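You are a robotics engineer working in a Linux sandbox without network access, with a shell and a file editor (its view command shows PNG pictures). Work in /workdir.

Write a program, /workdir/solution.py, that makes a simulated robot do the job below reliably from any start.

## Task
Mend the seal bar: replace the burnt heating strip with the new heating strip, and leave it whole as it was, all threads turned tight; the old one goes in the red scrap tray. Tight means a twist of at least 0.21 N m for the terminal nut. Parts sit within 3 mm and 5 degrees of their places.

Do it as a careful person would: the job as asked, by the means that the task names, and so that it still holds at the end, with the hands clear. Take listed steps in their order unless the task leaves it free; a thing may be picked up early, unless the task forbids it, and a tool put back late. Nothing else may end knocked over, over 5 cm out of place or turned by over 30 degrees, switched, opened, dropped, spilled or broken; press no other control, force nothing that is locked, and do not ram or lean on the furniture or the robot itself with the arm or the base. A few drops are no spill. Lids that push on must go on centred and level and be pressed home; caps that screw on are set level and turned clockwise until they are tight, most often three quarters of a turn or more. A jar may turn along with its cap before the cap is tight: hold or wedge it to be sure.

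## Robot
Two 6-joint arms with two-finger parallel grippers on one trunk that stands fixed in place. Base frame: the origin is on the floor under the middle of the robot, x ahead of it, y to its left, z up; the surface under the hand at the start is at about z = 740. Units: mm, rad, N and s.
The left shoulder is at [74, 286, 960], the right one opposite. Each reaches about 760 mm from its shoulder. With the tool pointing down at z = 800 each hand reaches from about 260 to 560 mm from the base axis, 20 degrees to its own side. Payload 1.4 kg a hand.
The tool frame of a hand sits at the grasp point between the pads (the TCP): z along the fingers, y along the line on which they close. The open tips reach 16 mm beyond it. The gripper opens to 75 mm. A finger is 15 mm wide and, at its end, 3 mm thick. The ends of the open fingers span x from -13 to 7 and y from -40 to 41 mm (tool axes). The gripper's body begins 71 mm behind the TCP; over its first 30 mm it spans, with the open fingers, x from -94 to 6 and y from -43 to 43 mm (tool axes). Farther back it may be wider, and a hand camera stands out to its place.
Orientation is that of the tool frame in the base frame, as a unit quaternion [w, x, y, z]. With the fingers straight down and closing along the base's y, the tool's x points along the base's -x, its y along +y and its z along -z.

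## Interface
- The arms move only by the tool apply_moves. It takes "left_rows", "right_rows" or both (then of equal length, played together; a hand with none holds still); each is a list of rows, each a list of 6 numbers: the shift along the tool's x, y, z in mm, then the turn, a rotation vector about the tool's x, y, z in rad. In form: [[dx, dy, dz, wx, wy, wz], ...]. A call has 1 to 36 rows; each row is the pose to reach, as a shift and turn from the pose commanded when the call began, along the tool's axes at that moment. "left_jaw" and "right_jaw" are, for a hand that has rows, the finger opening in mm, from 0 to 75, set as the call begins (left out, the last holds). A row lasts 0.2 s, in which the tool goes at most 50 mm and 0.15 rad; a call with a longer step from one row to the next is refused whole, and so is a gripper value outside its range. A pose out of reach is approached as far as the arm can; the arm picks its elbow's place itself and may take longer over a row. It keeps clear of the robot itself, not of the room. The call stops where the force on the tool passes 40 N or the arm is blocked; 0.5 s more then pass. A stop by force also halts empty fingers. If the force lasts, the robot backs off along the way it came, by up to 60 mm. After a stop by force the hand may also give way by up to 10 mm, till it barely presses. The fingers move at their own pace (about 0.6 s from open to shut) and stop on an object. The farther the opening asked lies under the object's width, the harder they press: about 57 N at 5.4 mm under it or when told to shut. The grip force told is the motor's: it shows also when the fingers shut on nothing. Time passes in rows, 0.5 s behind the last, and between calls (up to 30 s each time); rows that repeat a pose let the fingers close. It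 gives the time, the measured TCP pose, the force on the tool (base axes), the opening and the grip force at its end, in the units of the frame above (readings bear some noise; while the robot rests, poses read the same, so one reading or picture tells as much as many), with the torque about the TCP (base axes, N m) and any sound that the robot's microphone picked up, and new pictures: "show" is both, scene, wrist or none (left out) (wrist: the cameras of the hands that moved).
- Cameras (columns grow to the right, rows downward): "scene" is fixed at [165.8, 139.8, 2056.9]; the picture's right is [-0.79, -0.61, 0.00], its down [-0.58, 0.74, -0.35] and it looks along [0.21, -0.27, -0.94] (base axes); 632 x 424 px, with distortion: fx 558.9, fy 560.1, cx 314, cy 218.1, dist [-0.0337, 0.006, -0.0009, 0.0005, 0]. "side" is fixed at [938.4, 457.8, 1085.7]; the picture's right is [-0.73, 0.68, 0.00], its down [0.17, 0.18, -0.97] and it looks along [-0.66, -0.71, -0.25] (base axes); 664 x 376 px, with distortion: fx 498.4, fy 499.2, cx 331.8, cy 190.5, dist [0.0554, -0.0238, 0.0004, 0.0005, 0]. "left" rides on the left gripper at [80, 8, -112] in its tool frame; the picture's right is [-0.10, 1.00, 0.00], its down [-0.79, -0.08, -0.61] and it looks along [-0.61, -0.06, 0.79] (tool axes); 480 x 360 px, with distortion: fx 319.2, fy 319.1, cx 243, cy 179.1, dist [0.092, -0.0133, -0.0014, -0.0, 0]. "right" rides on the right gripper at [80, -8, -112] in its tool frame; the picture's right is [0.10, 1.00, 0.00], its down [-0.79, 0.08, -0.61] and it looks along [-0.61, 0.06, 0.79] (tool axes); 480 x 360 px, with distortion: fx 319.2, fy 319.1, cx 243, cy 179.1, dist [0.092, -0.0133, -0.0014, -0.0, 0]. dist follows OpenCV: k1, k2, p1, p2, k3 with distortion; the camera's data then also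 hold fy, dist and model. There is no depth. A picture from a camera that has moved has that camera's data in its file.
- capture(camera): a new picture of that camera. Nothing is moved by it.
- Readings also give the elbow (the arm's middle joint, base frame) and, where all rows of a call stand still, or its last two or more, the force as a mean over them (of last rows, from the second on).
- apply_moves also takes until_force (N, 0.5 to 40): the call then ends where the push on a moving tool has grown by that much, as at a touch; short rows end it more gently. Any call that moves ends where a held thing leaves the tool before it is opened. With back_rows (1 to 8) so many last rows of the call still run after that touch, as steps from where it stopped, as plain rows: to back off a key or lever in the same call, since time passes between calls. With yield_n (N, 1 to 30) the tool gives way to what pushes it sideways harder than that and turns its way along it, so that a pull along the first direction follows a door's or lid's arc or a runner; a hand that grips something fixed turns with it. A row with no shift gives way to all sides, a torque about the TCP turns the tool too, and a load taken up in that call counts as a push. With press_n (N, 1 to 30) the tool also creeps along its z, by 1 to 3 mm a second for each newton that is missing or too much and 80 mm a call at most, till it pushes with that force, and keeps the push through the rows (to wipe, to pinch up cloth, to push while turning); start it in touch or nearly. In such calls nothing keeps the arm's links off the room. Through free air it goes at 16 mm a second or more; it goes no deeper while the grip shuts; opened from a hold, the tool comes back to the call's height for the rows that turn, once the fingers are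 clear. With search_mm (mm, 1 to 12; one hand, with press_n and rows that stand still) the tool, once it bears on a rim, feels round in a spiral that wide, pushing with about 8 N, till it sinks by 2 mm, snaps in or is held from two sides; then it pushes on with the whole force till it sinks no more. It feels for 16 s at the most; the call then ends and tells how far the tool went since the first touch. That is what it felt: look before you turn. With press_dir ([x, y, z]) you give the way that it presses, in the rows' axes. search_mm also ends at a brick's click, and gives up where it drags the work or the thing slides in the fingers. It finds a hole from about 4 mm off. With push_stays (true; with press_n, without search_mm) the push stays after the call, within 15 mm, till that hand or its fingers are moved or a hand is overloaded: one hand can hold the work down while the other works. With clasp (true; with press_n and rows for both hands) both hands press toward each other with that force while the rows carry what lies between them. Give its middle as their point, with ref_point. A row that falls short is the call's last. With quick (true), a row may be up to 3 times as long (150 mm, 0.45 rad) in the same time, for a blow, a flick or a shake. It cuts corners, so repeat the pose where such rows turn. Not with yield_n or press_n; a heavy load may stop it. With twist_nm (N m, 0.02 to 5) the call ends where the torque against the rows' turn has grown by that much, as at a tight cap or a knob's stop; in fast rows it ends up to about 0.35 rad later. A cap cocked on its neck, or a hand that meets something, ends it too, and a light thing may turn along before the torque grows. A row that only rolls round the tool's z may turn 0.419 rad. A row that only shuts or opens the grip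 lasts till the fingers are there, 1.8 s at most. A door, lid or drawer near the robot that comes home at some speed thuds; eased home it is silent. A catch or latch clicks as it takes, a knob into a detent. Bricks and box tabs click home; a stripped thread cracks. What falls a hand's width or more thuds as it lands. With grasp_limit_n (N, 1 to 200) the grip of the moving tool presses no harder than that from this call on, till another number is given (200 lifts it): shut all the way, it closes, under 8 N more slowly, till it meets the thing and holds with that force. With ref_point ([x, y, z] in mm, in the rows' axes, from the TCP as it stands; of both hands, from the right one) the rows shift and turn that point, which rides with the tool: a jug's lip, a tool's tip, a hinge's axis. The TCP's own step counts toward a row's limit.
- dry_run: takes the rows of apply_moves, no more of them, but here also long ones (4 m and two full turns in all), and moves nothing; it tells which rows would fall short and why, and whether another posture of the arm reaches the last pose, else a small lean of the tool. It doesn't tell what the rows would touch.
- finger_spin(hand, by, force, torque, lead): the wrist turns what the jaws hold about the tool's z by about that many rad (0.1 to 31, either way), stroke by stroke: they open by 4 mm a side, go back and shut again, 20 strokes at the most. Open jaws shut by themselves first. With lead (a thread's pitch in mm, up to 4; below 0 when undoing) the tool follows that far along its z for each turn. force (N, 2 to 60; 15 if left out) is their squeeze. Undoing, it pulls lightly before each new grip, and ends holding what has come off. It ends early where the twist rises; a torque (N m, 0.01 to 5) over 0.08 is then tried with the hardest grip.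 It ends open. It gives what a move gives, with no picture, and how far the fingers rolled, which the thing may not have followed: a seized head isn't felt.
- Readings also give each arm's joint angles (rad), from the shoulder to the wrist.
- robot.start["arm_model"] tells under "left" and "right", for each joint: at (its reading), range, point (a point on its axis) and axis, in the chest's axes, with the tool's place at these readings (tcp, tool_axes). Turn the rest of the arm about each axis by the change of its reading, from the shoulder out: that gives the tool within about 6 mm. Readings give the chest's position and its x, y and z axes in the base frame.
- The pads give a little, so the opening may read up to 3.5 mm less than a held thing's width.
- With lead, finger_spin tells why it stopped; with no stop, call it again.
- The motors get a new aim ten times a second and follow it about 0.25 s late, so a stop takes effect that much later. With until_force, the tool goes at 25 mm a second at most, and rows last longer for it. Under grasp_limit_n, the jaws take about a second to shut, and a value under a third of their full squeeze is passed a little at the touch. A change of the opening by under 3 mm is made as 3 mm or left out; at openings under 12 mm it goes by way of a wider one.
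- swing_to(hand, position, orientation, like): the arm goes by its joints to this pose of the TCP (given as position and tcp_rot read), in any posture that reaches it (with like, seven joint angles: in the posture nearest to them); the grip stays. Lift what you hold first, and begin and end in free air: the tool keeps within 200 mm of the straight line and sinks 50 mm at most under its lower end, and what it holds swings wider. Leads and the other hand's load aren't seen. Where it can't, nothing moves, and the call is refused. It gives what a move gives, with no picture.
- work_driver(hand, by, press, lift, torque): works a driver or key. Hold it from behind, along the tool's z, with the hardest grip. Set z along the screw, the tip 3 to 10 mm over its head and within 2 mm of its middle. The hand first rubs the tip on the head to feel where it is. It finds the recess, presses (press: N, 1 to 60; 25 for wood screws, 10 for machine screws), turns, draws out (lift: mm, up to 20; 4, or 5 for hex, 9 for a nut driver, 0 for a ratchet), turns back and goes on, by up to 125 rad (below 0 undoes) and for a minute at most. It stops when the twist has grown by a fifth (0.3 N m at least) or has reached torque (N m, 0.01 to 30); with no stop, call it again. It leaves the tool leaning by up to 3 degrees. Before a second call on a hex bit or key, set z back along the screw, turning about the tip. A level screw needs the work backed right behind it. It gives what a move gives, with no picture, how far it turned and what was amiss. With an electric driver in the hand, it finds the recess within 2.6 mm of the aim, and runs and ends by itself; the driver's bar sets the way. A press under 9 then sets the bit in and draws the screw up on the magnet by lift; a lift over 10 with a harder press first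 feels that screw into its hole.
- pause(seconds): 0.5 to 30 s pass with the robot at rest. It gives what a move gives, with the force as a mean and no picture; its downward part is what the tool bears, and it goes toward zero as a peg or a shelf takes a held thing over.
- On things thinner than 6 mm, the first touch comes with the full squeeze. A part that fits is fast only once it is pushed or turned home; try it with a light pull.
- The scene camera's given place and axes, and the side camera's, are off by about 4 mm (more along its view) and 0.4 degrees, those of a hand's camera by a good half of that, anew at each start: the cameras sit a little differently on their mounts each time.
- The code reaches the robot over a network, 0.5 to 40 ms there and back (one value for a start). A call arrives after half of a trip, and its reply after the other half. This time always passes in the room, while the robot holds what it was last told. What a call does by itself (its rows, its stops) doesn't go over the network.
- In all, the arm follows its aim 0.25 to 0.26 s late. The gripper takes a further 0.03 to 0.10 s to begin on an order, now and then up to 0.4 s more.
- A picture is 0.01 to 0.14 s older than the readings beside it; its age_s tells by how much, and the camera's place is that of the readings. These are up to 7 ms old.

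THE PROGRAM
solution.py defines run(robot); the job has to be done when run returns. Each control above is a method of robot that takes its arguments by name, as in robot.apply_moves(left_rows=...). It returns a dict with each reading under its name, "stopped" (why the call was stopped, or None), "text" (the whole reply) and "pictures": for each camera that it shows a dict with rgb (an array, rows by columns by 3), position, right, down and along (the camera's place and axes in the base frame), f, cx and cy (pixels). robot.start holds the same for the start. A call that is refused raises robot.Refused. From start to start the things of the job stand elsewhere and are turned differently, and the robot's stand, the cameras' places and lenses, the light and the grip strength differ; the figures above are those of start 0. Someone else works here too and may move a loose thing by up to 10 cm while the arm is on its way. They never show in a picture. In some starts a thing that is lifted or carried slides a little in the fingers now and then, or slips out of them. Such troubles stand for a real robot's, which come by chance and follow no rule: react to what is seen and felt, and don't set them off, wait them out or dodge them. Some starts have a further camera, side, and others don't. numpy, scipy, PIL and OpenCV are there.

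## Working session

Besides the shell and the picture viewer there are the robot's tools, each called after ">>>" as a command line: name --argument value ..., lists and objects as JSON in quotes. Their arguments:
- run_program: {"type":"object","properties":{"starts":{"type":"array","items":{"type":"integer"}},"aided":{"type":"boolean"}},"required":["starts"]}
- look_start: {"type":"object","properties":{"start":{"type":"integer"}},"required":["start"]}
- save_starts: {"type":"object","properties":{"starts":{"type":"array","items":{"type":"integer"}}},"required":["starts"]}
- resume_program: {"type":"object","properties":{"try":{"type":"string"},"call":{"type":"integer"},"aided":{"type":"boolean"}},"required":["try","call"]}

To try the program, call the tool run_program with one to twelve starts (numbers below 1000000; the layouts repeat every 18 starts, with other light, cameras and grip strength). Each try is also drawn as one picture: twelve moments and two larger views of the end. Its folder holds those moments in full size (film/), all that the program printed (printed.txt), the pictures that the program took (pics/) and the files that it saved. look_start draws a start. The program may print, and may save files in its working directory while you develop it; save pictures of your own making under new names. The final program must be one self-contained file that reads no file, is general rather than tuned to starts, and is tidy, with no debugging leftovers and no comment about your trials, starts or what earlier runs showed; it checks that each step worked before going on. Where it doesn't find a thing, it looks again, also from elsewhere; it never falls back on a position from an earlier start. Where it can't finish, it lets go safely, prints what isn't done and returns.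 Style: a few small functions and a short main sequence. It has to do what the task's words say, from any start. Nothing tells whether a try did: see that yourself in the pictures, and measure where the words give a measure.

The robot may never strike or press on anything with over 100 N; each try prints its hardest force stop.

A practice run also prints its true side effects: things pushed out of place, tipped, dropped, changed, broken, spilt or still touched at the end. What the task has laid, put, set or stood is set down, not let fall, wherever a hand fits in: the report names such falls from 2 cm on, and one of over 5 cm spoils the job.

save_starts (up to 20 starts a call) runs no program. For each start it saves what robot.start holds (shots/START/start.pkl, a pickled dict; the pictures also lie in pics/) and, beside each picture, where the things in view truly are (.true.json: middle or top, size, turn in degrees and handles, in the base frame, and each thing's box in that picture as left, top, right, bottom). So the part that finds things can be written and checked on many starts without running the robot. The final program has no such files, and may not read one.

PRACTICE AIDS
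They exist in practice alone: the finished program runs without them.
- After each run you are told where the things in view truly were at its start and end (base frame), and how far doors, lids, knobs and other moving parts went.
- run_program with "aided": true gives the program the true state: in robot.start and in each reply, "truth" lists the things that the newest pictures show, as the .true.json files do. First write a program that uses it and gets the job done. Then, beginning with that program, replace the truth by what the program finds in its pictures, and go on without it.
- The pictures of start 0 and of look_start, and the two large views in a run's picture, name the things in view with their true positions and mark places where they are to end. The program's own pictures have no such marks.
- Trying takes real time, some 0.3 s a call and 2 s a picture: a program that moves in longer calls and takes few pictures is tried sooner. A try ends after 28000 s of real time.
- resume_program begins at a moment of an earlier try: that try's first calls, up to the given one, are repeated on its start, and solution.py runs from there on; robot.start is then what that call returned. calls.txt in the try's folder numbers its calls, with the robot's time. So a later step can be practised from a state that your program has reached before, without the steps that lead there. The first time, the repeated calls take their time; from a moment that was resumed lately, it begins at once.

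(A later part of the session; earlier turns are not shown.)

View /workdir/view/a.png

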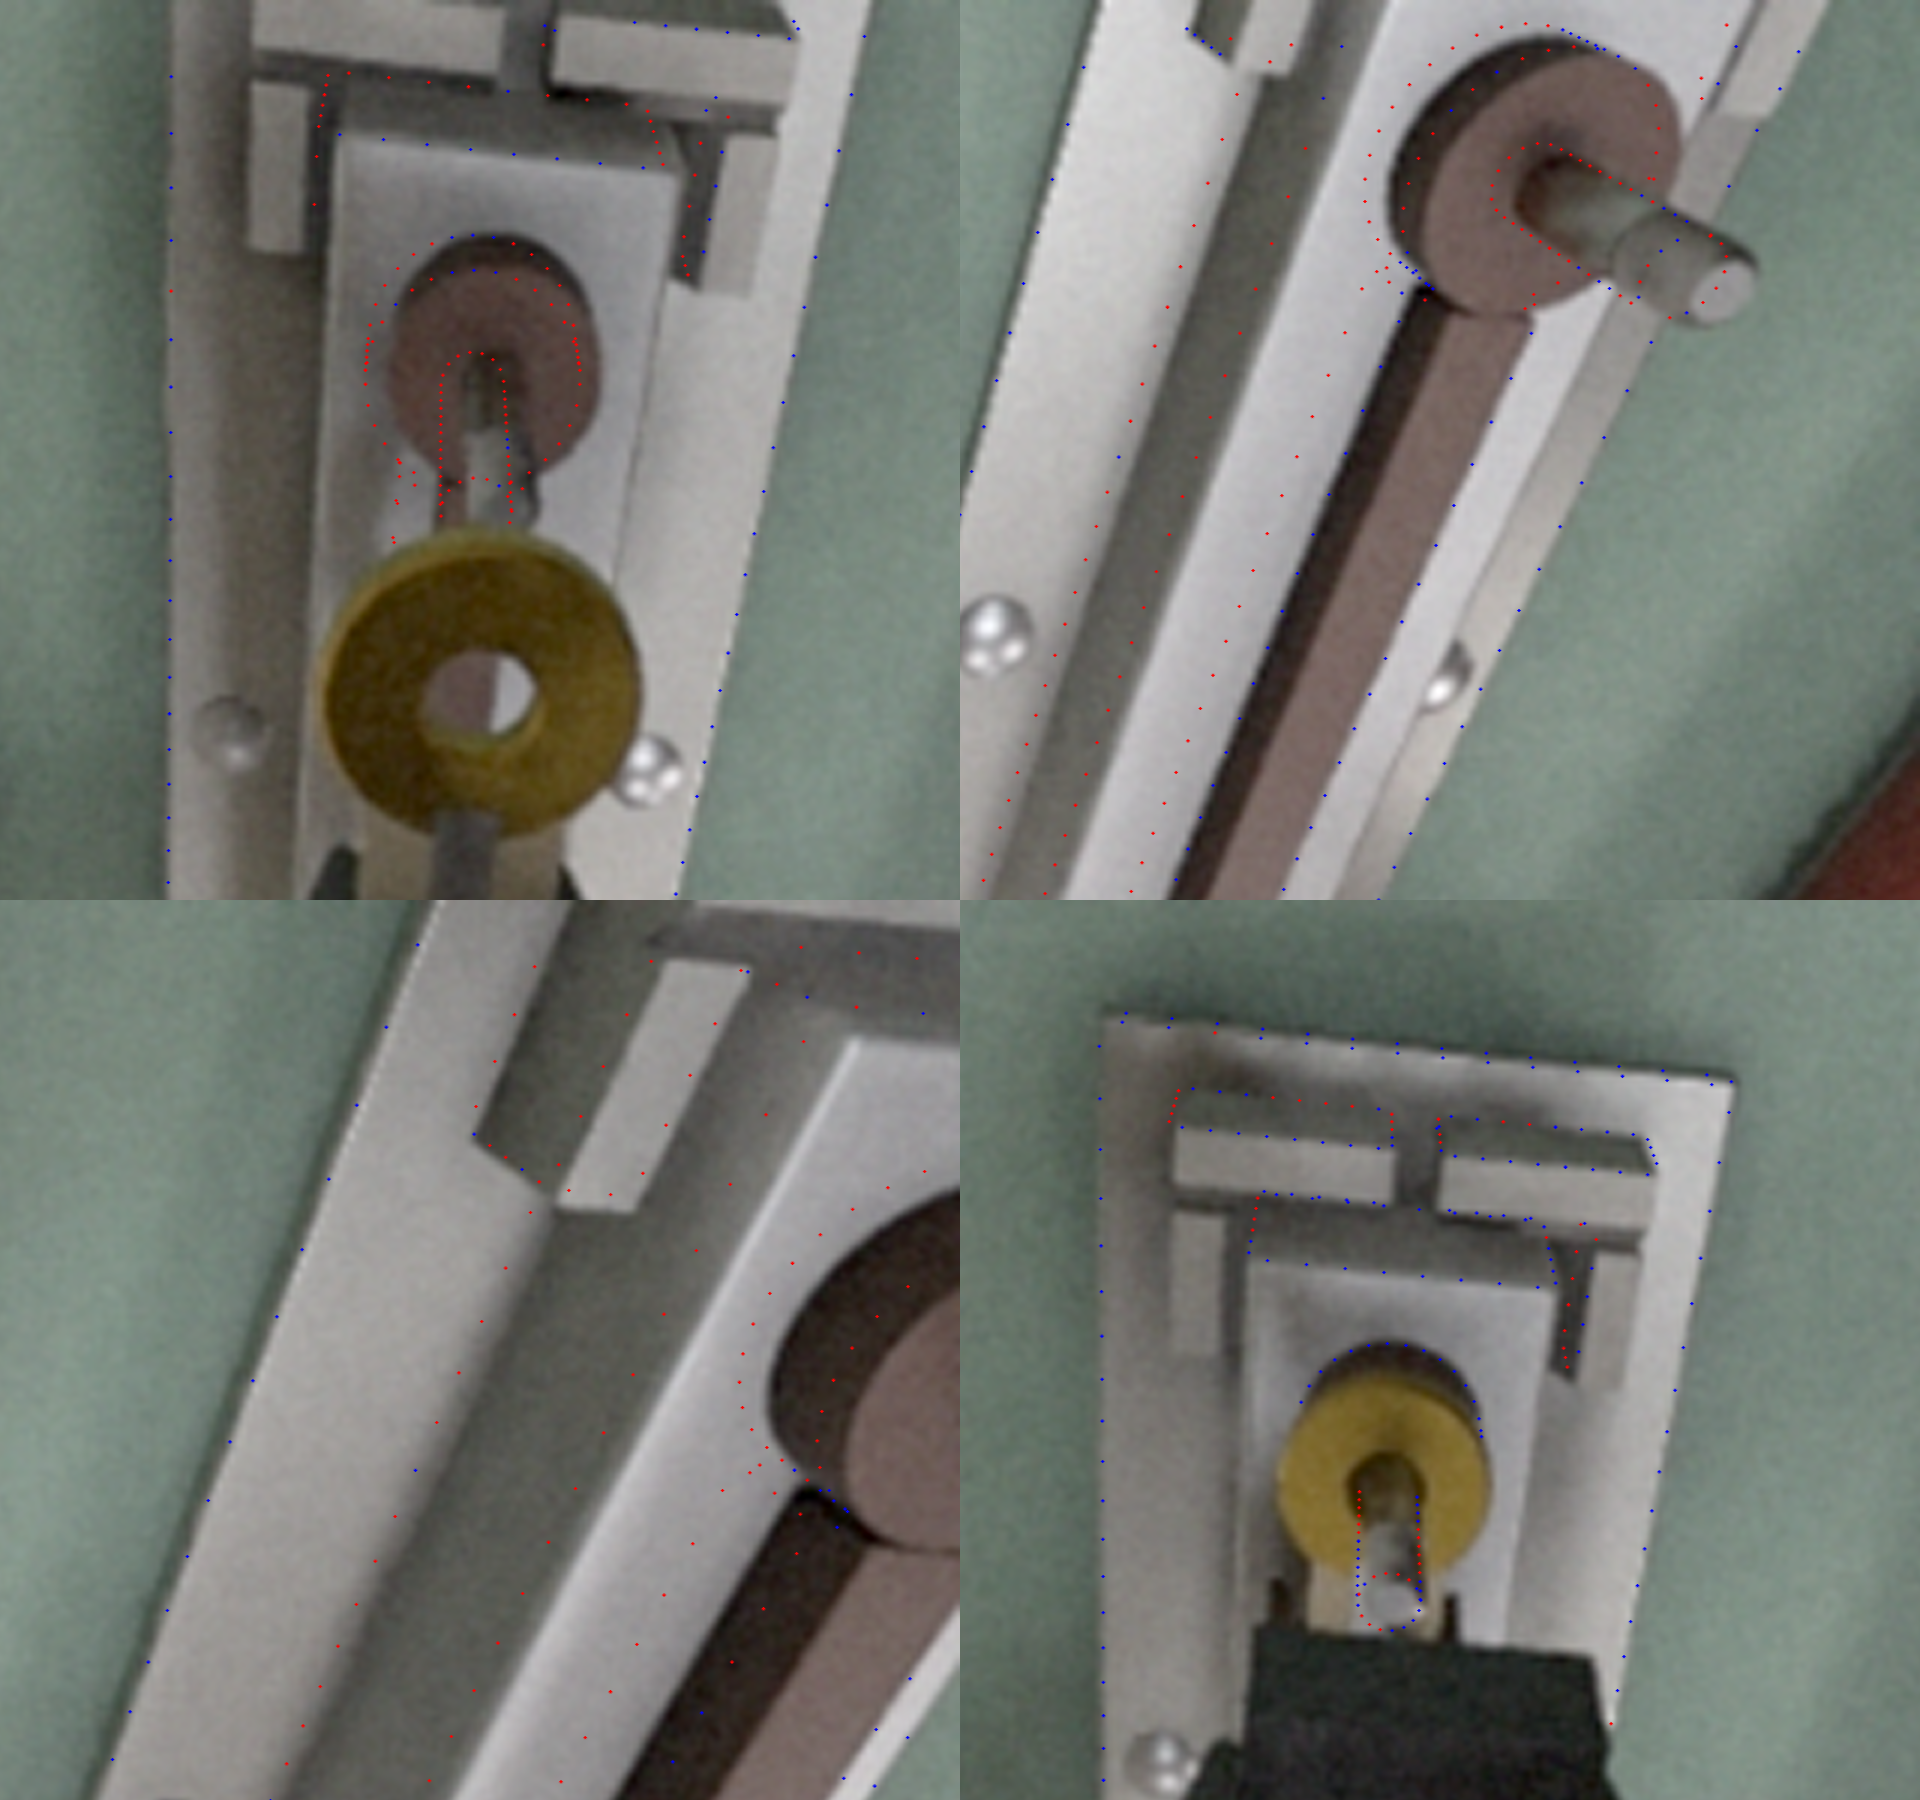

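```bash
cd /workdir && sed -n 1,480p dev/main.py
```

```text
"""Replaces the burnt heating strip of a seal bar.

Every part is known as a small solid model. The scene camera finds the parts roughly. The hand cameras then lay the
models' outlines on their pictures, which tells where a part is, how it sits in the fingers and how far the arm's own
readings are off. Poses are 4 x 4 matrices; lengths are in mm and angles in rad.
"""
from contextlib import suppress
from itertools import chain, product

import cv2
import numpy as np
from numpy.linalg import inv, norm
from scipy.linalg import block_diag
from scipy.ndimage import distance_transform_edt, label
from scipy.spatial import ConvexHull
from scipy.spatial.transform import Rotation

TABLE = 740.0       # height of the bench
BEAM = (185, 880)   # the beam that bears the arms, with some room round it, ends at this x and z
STUD = 158.0        # the two studs stand this far from the middle of the bar
STUD_TOP = 65.0     # heights over the bench
CARRY = 90.0
CELL = 3.0          # grain of the map of the bench
MAP = np.mgrid[60:820:CELL, -640:500:CELL].transpose(1, 2, 0)
LEANS = np.radians([0, 12, 22, 30, 38, 45])
NUT_TURNS = 6.0     # turns between a tight nut and a free one, at 1 mm a turn
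SEEN = 0.33         # share of an outline that has to be found
TIGHT = 0.42        # twist (N m) to be read at a tight nut; it includes the friction of the wrist


class Mishap(Exception):
    """A step did not work out."""


# ---------------------------------------------------------------- poses

def pose(p=(0, 0, 0), turn=(0, 0, 0)):
    T = np.eye(4)
    T[:3, :3] = turn if np.shape(turn) == (3, 3) else Rotation.from_rotvec(turn).as_matrix()
    T[:3, 3] = p
    return T


def flat(x=0.0, y=0.0, z=0.0, yaw=0.0):
    c, s = np.cos(yaw), np.sin(yaw)
    return np.array([[c, -s, 0, x], [s, c, 0, y], [0, 0, 1, z], [0, 0, 0, 1.0]])


def pinch(p, heading=0.0, lean=0.0):
    """The tool pose with the fingertips at p, pointing down and leaning so that they point towards the heading."""
    return flat(*p, heading) @ pose(turn=(0, np.pi - lean, 0)) @ flat(1.2 - 6.1 * lean, 0, -14.7)


def gap(A, B):
    """The shift and turn that lead from pose B to pose A."""
    return np.r_[A[:3, 3] - B[:3, 3], Rotation.from_matrix(A[:3, :3] @ B[:3, :3].T).as_rotvec()]


def nudge(T, v):
    return pose(T[:3, 3] + v[:3], Rotation.from_rotvec(v[3:]).as_matrix() @ T[:3, :3])


def up(T, height):
    return flat(z=height) @ T


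def carry(T, points):
    return np.asarray(points, float) @ T[:3, :3].T + T[:3, 3]


def unit(v):
    return v / (norm(v, axis=-1, keepdims=True) + 1e-12)


def levered(v):
    """Maps a small motion about one point to the same motion about the point v away."""
    return np.block([[np.eye(3), np.cross(np.eye(3), v).T], [np.zeros((3, 3)), np.eye(3)]])


def cell_of(p):
    return tuple(np.clip(np.rint((p[:2] - MAP[0, 0]) / CELL), 0, np.array(MAP.shape[:2]) - 1).astype(int))


def leeway(*sigma):
    """The covariance of a pose, from three deviations in mm and three in degrees."""
    return np.diag(np.square(np.multiply(sigma, [1, 1, 1, *[np.pi / 180] * 3]))) + 1e-12 * np.eye(6)


def loose(mm, degrees):
    return leeway(mm, mm, 0.1, 0, 0, degrees)


# ---------------------------------------------------------------- models

GREEN, STEEL, BRASS, BLACK = (105, 135, 115), (150, 150, 150), (140, 105, 25), (35, 36, 38)
TAN, MICA, BURNT, BROWN, RED = (145, 105, 62), (170, 155, 120), (70, 50, 42), (62, 36, 28), (130, 35, 35)
PLATE = (151, 151, 151)
FLANKS = {BRASS: (90, 85, 25), PLATE: GREEN}    # upright faces of metal mirror the bench


def tone(colour):
    return np.log(np.add(colour, 20.0))


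class Solid:
    """A convex body, with points along its edges (place, step to the next one, normals of both faces)."""

    def __init__(self, corners, colour, spacing=3.0):
        hull = ConvexHull(corners)
        self.corners, self.planes = hull.points[hull.vertices], np.unique(hull.equations.round(6), axis=0)
        self.tones = tone(np.where(np.abs(self.planes[:, 2:3]) > 0.5, colour, FLANKS.get(colour, colour)))
        rows = []
        for (i, k), j in np.ndenumerate(hull.neighbors):
            n1, n2 = hull.equations[[i, j], :3]
            if spacing and i < j and n1 @ n2 < 0.9999:
                a, b = hull.points[np.delete(hull.simplices[i], k)]
                count = int(norm(b - a) / spacing) + 1
                rows += [[a + (b - a) * (s + 0.5) / count, (b - a) / count, n1, n2] for s in range(count)]
        self.edges = np.reshape(rows, (-1, 4, 3))


def box(x, y, z, colour, spacing=3.0):
    return Solid([(a, b, c) for a in x for b in y for c in z], colour, spacing)


def disc(x, radius, z, colour):
    turns = np.linspace(0, 2 * np.pi, 32 if radius > 6 else 16, endpoint=False)
    return Solid([(x + radius * np.cos(a), radius * np.sin(a), c) for a in turns for c in z], colour, 2.0)


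def finger(side):
    """Only the tip has edges to be looked for; the rest just hides things."""
    cuts = [(14.7, -7, 0, 2.7), (-8, -26.4, 0.3, 6.7), (-45, -64, 0.3, 21), (-70, -94, -2, 30)]
    rings = [[(x, side * y, z) for x in (4.6, back) for y in (inner, outer)] for z, back, inner, outer in cuts]
    return [Solid(rings[k] + rings[k + 1], BLACK, 0 if k else 1.5) for k in range(3)]


ENDS = (1, -1)
FINGERS = {side: finger(side) for side in ENDS}
PALM = [box((-94, 6), (-70, 70), (-100, -60), BLACK, 0)]
JIG = [box((-189.7, 189.7), (-33.5, 33.5), (0, 4), PLATE, 5)] + [
    box(np.multiply(a, x), np.multiply(b, y), (4, 18.7), STEEL)
    for a in ENDS for b in ENDS for x, y in (((161.5, 179), (19.5, 25.1)), ((179, 184.2), (2.5, 25.1)))]
BAR = [box((-175, 175), (-15.8, 15.8), (4, 26), STEEL, 4), box((-148, 148), (-6, 6), (26, 36), BROWN, 4)] + [
    disc(a * STUD, *rest) for a in ENDS
    for rest in ((10, (26, 36), BROWN), (2.95, (36, STUD_TOP - 0.5), STEEL))]
EYELETS = [disc(a * STUD, 11, (0.5, 3.6), BRASS) for a in ENDS]
NEW_STRIP, OLD_STRIP = ([box((-148.5, 148.5), (-7, 7), (0, 4), colour, 4)] + EYELETS for colour in (MICA, BURNT))
COVER = [box((-144, 144), (-10.9, 10.9), (13, 16), TAN)] + [box((-144, 144), (a * 8, a * 10.9), (0, 13), TAN) for a in ENDS]
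CLAMP = [box((-13, 13), (-13, 13), (0, 14), BLACK, 2), box((13, 26), (-13, 13), (3.5, 14), BLACK, 2)]
NUT = [disc(0, 14.04, (5, 16), BRASS), disc(0, 7, (0, 5), BRASS), disc(0, 3.4, (15.95, 16.02), (55, 52, 20))]
REST = [box((-102, 102), (-13, 13), (0, 3), PLATE, 5)] + [box((a * 102, a * 118), (-50, 50), (0, 14), PLATE) for a in ENDS]
TRAY = [box((-186, 186), (-39, 39), (0, 4), RED, 0)] + [
    box(np.multiply(a, x), np.multiply(a, y), (0, 25), RED, 6)
    for a in ENDS for x, y in (((-184, 184), (38, 41.5)), ((186, 189.5), (-36, 36)))]


class Part:
    """A thing and its place. `turns` are the yaws at which it looks the same, `grips` the points and headings at which
    the fingertips may hold it, `seat` its place on the bar and `tail` the distance to the end of a long part."""

    def __init__(self, name, solids, place=None, turns=2, width=0.0, grips=(), seat=None, tail=0.0):
        self.name, self.solids, self.place = name, solids, place
        self.width, self.grips, self.seat, self.tail = width, grips, seat, tail
        self.turns = [flat(yaw=2 * np.pi * k / turns) for k in range(turns)]

    def moved(self, motion):
        return Part(self.name, self.solids, motion @ self.place)


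# ---------------------------------------------------------------- seeing

class View:
    """A picture and the place of its camera."""

    def __init__(self, pic, place=None):
        self.pic, self.rgb, self.f, self.slopes = pic, pic["rgb"].astype(np.float32), pic["f"], {}
        axes = Rotation.from_matrix(np.column_stack([pic["right"], pic["down"], pic["along"]])).as_matrix()
        self.place = pose(pic["position"], axes) if place is None else place

    def pixels(self, xy):
        k1, k2, p1, p2, k3 = self.pic.get("dist", np.zeros(5))
        x, y = xy[..., 0], xy[..., 1]
        r2 = np.minimum(x * x + y * y, 1.5)
        k = 1 + r2 * (k1 + r2 * (k2 + r2 * k3))
        u = x * k + 2 * p1 * x * y + p2 * (r2 + 2 * x * x)
        v = y * k + 2 * p2 * x * y + p1 * (r2 + 2 * y * y)
        return np.stack([self.f * u + self.pic["cx"], self.pic.get("fy", self.f) * v + self.pic["cy"]], -1)

    def shows(self, xy):
        px = self.pixels(xy)
        return ((px > 3) & (px < np.array(self.rgb.shape[1::-1]) - 4)).all(-1)

    def sample(self, image, xy):
        return cv2.remap(image, self.pixels(xy).astype(np.float32), None, cv2.INTER_LINEAR)

    def slope(self, blur):
        """The colour gradients along columns and rows, relative to the brightness round about."""
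        if blur not in self.slopes:
            smooth = cv2.GaussianBlur(self.rgb, (0, 0), blur)
            level = cv2.GaussianBlur(self.rgb, (0, 0), 3 + 1.5 * blur) + 0.18 * self.rgb.mean()
            gain = 2.5 * np.hypot(blur, 1.0) / 8
            self.slopes[blur] = [cv2.Sobel(smooth, cv2.CV_32F, *d) * gain / level for d in ((1, 0), (0, 1))]
        return self.slopes[blur]

    def from_above(self, z):
        """The picture laid out on the map at the level z, in tones relative to the bench's green; nan where unseen."""
        c = carry(inv(self.place), np.insert(MAP, 2, z, axis=2))
        xy = c[..., :2] / np.maximum(c[..., 2:], 1)
        rgb, shown = self.sample(cv2.GaussianBlur(self.rgb, (0, 0), 0.7), xy), self.shows(xy)
        greenness = 3 * rgb[..., 1] - 2 * rgb[..., 0] - rgb[..., 2]
        bench = np.median(rgb[shown & (greenness >= np.percentile(greenness[shown], 80))], axis=0)
        return np.where(shown[..., None], tone(rgb * np.divide(GREEN, bench)) - tone(GREEN), np.nan)


def cast(camera, parts, xy):
    """The depth, tone and normal of what the rays through xy meet first."""
    rays = np.c_[xy, np.ones(len(xy))]
    depth, tones, normal = np.full(len(xy), 1e5), np.tile(tone(GREEN), (len(xy), 1)), np.zeros((len(xy), 3))
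    for part in parts:
        T = inv(camera) @ part.place
        for solid in part.solids:
            c, hit = carry(T, solid.corners), np.arange(len(xy))
            if c[:, 2].min() > 1:
                span = c[:, :2] / c[:, 2:]
                hit = np.flatnonzero(((xy >= span.min(0)) & (xy <= span.max(0))).all(1))
            n = solid.planes[:, :3] @ T[:3, :3].T
            rate = rays[hit] @ n.T + 1e-12
            t = (n @ T[:3, 3] - solid.planes[:, 3]) / rate
            entries = np.where(rate < 0, t, -np.inf)
            enter = entries.max(1)
            good = (enter < np.where(rate > 0, t, np.inf).min(1)) & (enter > 0) & (enter < depth[hit])
            hit, face = hit[good], entries.argmax(1)[good]
            depth[hit], tones[hit], normal[hit] = enter[good], solid.tones[face], n[face]
    return depth, tones, normal


class Outline:
    """The points on the edges of the movers that a view should show, with the change of colour expected at each."""

    def __init__(self, view, movers, others):
        rows = []
        for part in movers:
            T = inv(view.place) @ part.place
            rows.append(np.concatenate([solid.edges for solid in part.solids]) @ T[:3, :3].T)
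            rows[-1][:, 0] += T[:3, 3]
        P, along, n1, n2 = np.concatenate(rows).transpose(1, 0, 2)
        front1, front2 = (P * n1).sum(1) < 0, (P * n2).sum(1) < 0
        keep = np.where((n1 * n2).sum(1) < 0.85, front1 | front2, front1 != front2) & (P[:, 2] > 30)
        keep[keep] = view.shows(P[keep, :2] / P[keep, 2:])
        P, along = P[keep], along[keep]
        xy = P[:, :2] / P[:, 2:]
        step = (along[:, :2] - xy * along[:, 2:]) / P[:, 2:] * view.f
        across = unit(step[:, ::-1] * [1, -1])
        rays = np.concatenate([xy + across * s / view.f for s in (0, -1.5, 1.5)])
        depth, tones, normal = (np.split(a, 3) for a in cast(view.place, movers + others, rays))
        change = tones[2] - tones[1]
        crease = np.abs(change).max(1) < 0.01
        keep = (depth[0] > P[:, 2] - 0.3) & (~crease | (norm(np.cross(normal[1], normal[2]), axis=1) > 0.7))
        seek = unit(np.where(crease[:, None], 1.0, change - 0.8 * change.mean(1, keepdims=True)))
        contrast = np.where(crease, 0.35, 0.6 * (seek * change).sum(1))
        weight = np.minimum(norm(step, axis=1) / 5, 1) * np.where(crease, 0.4, np.minimum(contrast / 0.25, 1))
        self.view, self.P, self.xy, self.across, self.crease = view, P[keep], xy[keep], across[keep], crease[keep]
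        self.seek, self.weight = (seek / np.maximum(contrast, 0.05)[:, None])[keep], weight[keep]

    def match(self, xy, blur, pick=slice(None)):
        """How much of the expected change the picture has at xy (guesses by points by 2)."""
        slopes = (self.view.sample(image, xy) for image in self.view.slope(blur))
        r = sum(np.einsum("hnc,nc->hn", s, (self.seek * self.across[:, [k]])[pick].astype(np.float32)) for k, s in enumerate(slopes))
        return np.where(self.crease[pick], np.abs(r), r)

    def motion(self, frame):
        """How the points move in the picture with shifts along and turns about the axes of the frame."""
        F = inv(self.view.place) @ frame
        axes, lever = F[:3, :3].T, self.P - F[:3, 3]
        d = np.stack([np.broadcast_to(a, lever.shape) for a in axes] + [np.cross(a, lever) for a in axes])
        return (d[..., :2] - self.xy * d[..., 2:]) / self.P[:, 2:]

    def measure(self, reach):
        """For each point, the pixels to the nearest fitting edge of the picture and how clear that edge is."""
        s = np.arange(-reach, reach + 0.1, 0.5)
        r = self.match(self.xy + s[:, None, None] * self.across / self.view.f, 0.7)
        peak = (r[1:-1] >= r[:-2]) & (r[1:-1] > r[2:])
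        worth = np.where(peak, np.tanh(r[1:-1]), 0) * np.exp(-1.1 * (s[1:-1, None] / reach) ** 2)
        k, i = worth.argmax(0) + 1, np.arange(len(self.xy))
        a, b, c = r[k - 1, i], r[k, i], r[k + 1, i]
        offset = s[k] + 0.25 * np.clip((a - c) / np.minimum(a - 2 * b + c, -1e-6), -1, 1)
        return offset, np.where(worth.max(0) > 0, np.clip(1.5 * np.tanh(b) - 0.3, 0, 1), 0)

    def guess(self, frame, root, tries):
        """The best of many random motions, refined on ever sharper pictures."""
        rng = np.random.default_rng(0)
        pick = rng.permutation(len(self.P))[:250]
        J, weight = np.tensordot(root.T, self.motion(frame)[:, pick], 1), self.weight[pick]
        pull = (J * self.across[pick]).sum(2) * self.view.f
        guesses = np.r_[np.zeros((1, 6)), rng.normal(size=(tries, 6)) * 1.2]
        for blur, scatter in ((3, 5), (3, 3), (3, 2), (1.5, 1.5), (1.5, 1), (1.5, 0.7), (0.7, 0.5), (0.7, 0.5)):
            r = np.tanh(np.maximum(self.match(self.xy[pick] + np.tensordot(guesses, J, 1), blur, pick), -0.2))
            score = r @ weight / weight.sum() - (0.003 + 0.6 / self.weight.sum()) * (guesses ** 2).sum(1)
            best = guesses[np.argsort(-score)[:30]]
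            spread = np.linalg.cholesky(inv(pull @ pull.T / len(pick) * 4 / scatter ** 2 + np.eye(6) * 5 / scatter))
            guesses = np.r_[best, np.repeat(best, 15, 0) + rng.normal(size=(450, 6)) @ spread.T]
        return root @ best[0]


def fit(view, movers, others, frame, doubt, tries=600):
    """Lays the outline of the movers on the picture, within the doubt about their pose along the axes of the frame.
    Gives the motion that does it, the share of the outline that was found and what that tells about the pose."""
    x, prior = np.zeros(6), inv(doubt)
    for reach in [0, 0] * (tries > 0) + [4, 3, 2.5, 2.5]:
        motion, here = frame @ pose(x[:3], x[3:]) @ inv(frame), frame @ pose(x[:3])
        outline = Outline(view, [part.moved(motion) for part in movers], others)
        if outline.weight.sum() < 6:
            return np.eye(4), 0.0, np.zeros((6, 6))
        if not reach:
            x += outline.guess(here, np.linalg.cholesky(doubt) * (0.4 if x.any() else 1), tries)
            continue
        offset, clear = outline.measure(reach)
        J, step = (outline.motion(here) * outline.across).sum(2).T * view.f, np.zeros(6)
        for _ in range(6):
            w = outline.weight * clear / (1 + ((offset - J @ step) / (reach / 4)) ** 2)
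            info = J.T @ (J * w[:, None])
            step = np.linalg.solve(info + prior, J.T @ (w * offset) - prior @ x)
        x += step
    share = outline.weight @ (clear * (np.abs(offset - J @ step) < 1.2)) / (outline.weight.sum() + 2)
    return frame @ pose(x[:3], x[3:]) @ inv(frame), share, info


def likely_places(view, movers, allowed):
    """Some places for the first mover, in the allowed cells of the map, at which a drawing of all the movers is most
    like the picture; each comes with its likeness."""
    origin = movers[0].place[:3, 3]
    corners = np.concatenate([carry(part.place, solid.corners) for part in movers for solid in part.solids])
    size = int(norm(corners - origin, axis=1).max() / CELL) + 6
    grid = (np.indices((2 * size + 1,) * 2) - size) * CELL
    depth, tones, _ = cast(pose(origin + [0, 0, 5000], (np.pi, 0, 0)), movers, grid.reshape(2, -1).T * [1, -1] / 5000)
    empty, by_hue = (depth > 1e4).reshape(grid.shape[1:]), np.eye(3) - 0.2
    drawing = np.dstack([(tones - tone(GREEN)).reshape(*empty.shape, 3) @ by_hue, distance_transform_edt(empty) < 3])
    drawing = cv2.GaussianBlur(np.float32(drawing), (0, 0), 0.7)
    seen = np.nan_to_num(view.from_above(origin[2] + 5000 - np.median(depth[depth < 1e4]))) @ by_hue
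    seen = np.float32(np.dstack([seen, (seen ** 2).sum(2)]))
    best, yaws = np.zeros((2, *MAP.shape[:2]))
    for yaw in np.arange(0, 2 * np.pi / len(movers[0].turns), 2.0 / size):
        turned = cv2.warpAffine(drawing, cv2.getRotationMatrix2D((size, size), np.degrees(yaw), 1), empty.shape)
        sums = [cv2.filter2D(seen[..., k], -1, turned[..., k]) for k in range(4)]
        likeness = allowed * 2 * sum(sums[:3]) / (sums[3] + (turned[..., :3] ** 2).sum())
        yaws[likeness > best], best = yaw, np.maximum(best, likeness)
    for _ in range(4):
        cell = np.unravel_index(best.argmax(), best.shape)
        if best[cell] > 0.35:
            yield best[cell], flat(*MAP[cell], 0, yaws[cell]) @ flat(*-origin[:2]) @ movers[0].place
        best[norm(MAP - MAP[cell], axis=2) < 20] = 0


def search(view, movers, others, allowed):
    """How surely the picture shows the movers anywhere in the allowed cells, and the motion that brings them there."""
    found = [(0.0, np.eye(4))]
    for likeness, place in likely_places(view, movers, allowed):
        rough = place @ inv(movers[0].place)
        fine, share, _ = fit(view, [part.moved(rough) for part in movers], others, pose(place[:3, 3]), loose(6, 1.5))
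        found.append(((likeness + share) / 2, fine @ rough))
    return max(found, key=lambda f: f[0])


# ---------------------------------------------------------------- the arms

class Errors:
    """Learns from sightings how far a hand truly is from where it is read: a Gaussian process over offsets of the
    joints, which change with the posture and partly with each move, and over an offset of the whole stand."""
    FIXED = np.r_[np.radians([1, 1, 1, 2, 2.5, 3]), 8, 8, 4, np.radians([0.1, 0.1, 1])] ** 2
    BY_POSTURE = np.r_[np.radians([0.15, 0.3, 0.3, 0.4, 0.4, 0.4]), np.zeros(6)] ** 2
    PASSING = np.r_[np.radians([0.1, 0.08, 0.08, 0.15, 0.25, 0.25]), np.zeros(6)] ** 2

    def __init__(self):
        self.states, self.errors, self.noises = [np.zeros((0, 6)), np.zeros(0), np.zeros((0, 6, 12))], [], []
        self.inverse, self.weights = np.zeros((0, 0)), np.zeros(0)

    def kinship(self, a, b):
        apart = ((a[0][:, None] - b[0]) ** 2).sum(2)[..., None]
        fresh = 0.7 ** np.abs(a[1][:, None] - b[1])[..., None]
        shared = self.FIXED + self.BY_POSTURE * np.exp(-apart) + self.PASSING * np.exp(-10 * apart) * fresh
        blocks = (a[2][:, None] * shared[:, :, None]) @ b[2].transpose(0, 2, 1)
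        return blocks.transpose(0, 2, 1, 3).reshape(6 * len(a[0]), 6 * len(b[0]))

    def mean(self, state):
        return self.kinship(state, self.states) @ self.weights

    def doubt(self, state):
        k = self.kinship(state, self.states)
        return self.kinship(state, state) - k @ self.inverse @ k.T

    def learn(self, state, error, noise):
        self.states = [np.concatenate(pair)[-120:] for pair in zip(self.states, state)]
        self.errors, self.noises = [*self.errors, error][-120:], [*self.noises, noise][-120:]
        self.inverse = inv(self.kinship(self.states, self.states) + block_diag(*self.noises))
        self.weights = self.inverse @ np.concatenate(self.errors)


class Arm:
    """One arm. Its goals are true poses of the tool; it allows for the errors of its readings and for friction."""
    JOINTS = [0, 1, 3, 4, 5, 6]
    PLAY = 0.003    # backlash of the first joint

    def __init__(self, robot, side, waiting):
        start, model = robot.start, robot.start["arm_model"][side]
        chest = pose(start["chest position"], Rotation.from_matrix(np.transpose(start["chest axes"])).as_matrix())
        self.robot, self.side, self.waiting = robot, side, waiting
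        self.zero, self.limits, axes, points = (np.array(model[k])[self.JOINTS] for k in ("at", "range", "axis", "point"))
        self.axes, self.points = unit(axes @ chest[:3, :3].T), carry(chest, points)
        self.tool = chest @ pose(model["tcp"], Rotation.from_matrix(np.transpose(model["tool_axes"])).as_matrix())
        self.errors, self.moves, self.bias, self.link = Errors(), 0, np.zeros(6), self.zero[0]
        self.load, self.hold, self.gripped, self.tucked = None, None, None, False
        self.aim = self.read(start)
        self.mount = inv(self.where()) @ View(start["pictures"][side]).place

    def chain(self, q):
        """The tool's pose as read at the joint angles q, and its Jacobian."""
        T, axes, points = np.eye(4), [], []
        for axis, point, R in zip(self.axes, self.points, Rotation.from_rotvec(self.axes * (q - self.zero)[:, None]).as_matrix()):
            axes.append(T[:3, :3] @ axis)
            points.append(carry(T, point))
            T = T @ pose(point - R @ point, R)
        T = T @ self.tool
        return T, np.c_[np.cross(axes, T[:3, 3] - np.array(points)), axes].T

    def solve(self, goal, q, rounds=30):
        """Joint angles near q at which the tool is read at the goal, and by how much they miss it."""
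        scale = np.array([1, 1, 1, 200, 200, 200.0])
        for _ in range(rounds):
            T, J = self.chain(q)
            miss, J = gap(goal, T) * scale, J * scale[:, None]
            if norm(miss) < 0.02:
                break
            step = np.linalg.solve(J.T @ J + 9 * np.eye(6), J.T @ miss)
            q = np.clip(q + step * min(1, 0.5 / np.abs(step).max()), *self.limits.T)
            q[2] = max(q[2], 0.3)
        return q, norm(miss)

    def bearing(self, p):
        return np.arctan2(p[1] - self.points[0, 1], p[0] - self.points[0, 0])

    def strain(self, T, heights):
        """How badly a pose of the tool suits the arm: stretched, twisted, near the robot or near other things."""
        corners = carry(T, [(97, 0, -111), (6, 50, -70), (6, -50, -70), (-94, 35, -56), (-94, -35, -56)])
        bearing = self.bearing(T[:3, 3])
        backwards = (flat(yaw=-bearing) @ T)[1, 1] < -0.3
        far = norm(carry(T, (0, 0, -200))[:2] - self.points[0, :2]) > 540
        if backwards or far or T[0, 3] < BEAM[0] + 15 or (corners[:, ::2] < BEAM).all(1).any():
            return np.inf
        q, miss = self.solve(T, np.array([bearing * self.axes[0, 2], 0.6, 1.4, 1.0, np.pi / 2, 0]), 12)
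        if miss > 0.5 or (np.abs(q[:, None] - self.limits) < 0.17).any():
            return np.inf
        cramped = any(p[2] < heights[cell_of(p)] + 5 for p in corners)
        return 6 * max(0, 1.2 - q[2]) ** 2 + 0.15 * q[5] ** 2 + (max(0, 260 - T[0, 3]) / 70) ** 2 + 3 * cramped

    def read(self, reply):
        """Takes in the readings of a reply and gives the angles of the motors."""
        def get(name):
            return np.array(reply[f"{self.side}_{name}"], float)
        T = pose(get("position"), Rotation.from_quat(np.roll(get("tcp_rot"), -1)).as_matrix())
        motors = self.solve(T, get("joint angles")[self.JOINTS])[0]
        self.link = np.clip(self.link, motors[0] - self.PLAY, motors[0] + self.PLAY)
        self.q, self.opening, self.twist = np.r_[self.link, motors[1:]], float(get("opening")), get("moment")[2]
        self.place_load()
        return motors

    def state(self, q):
        T, J = self.chain(q)
        return q[None], np.array([self.moves]), np.c_[J, levered(T[:3, 3] - [400, 0, TABLE])][None]

    def where(self):
        return nudge(self.chain(self.q)[0], self.errors.mean(self.state(self.q)))

    def place_load(self):
        if self.load:
            self.load.place = self.where() @ self.hold

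    def holding(self, place, z=0.0, x=0.0, y=0.0, tilt=0.0, sway=0.0):
        """The pose of the tool that has the load at a place, shifted along that place's axes and turned about its tail."""
        return place @ pose((x - self.load.tail, y, z), (0, -tilt, sway)) @ flat(self.load.tail) @ inv(self.hold)
```

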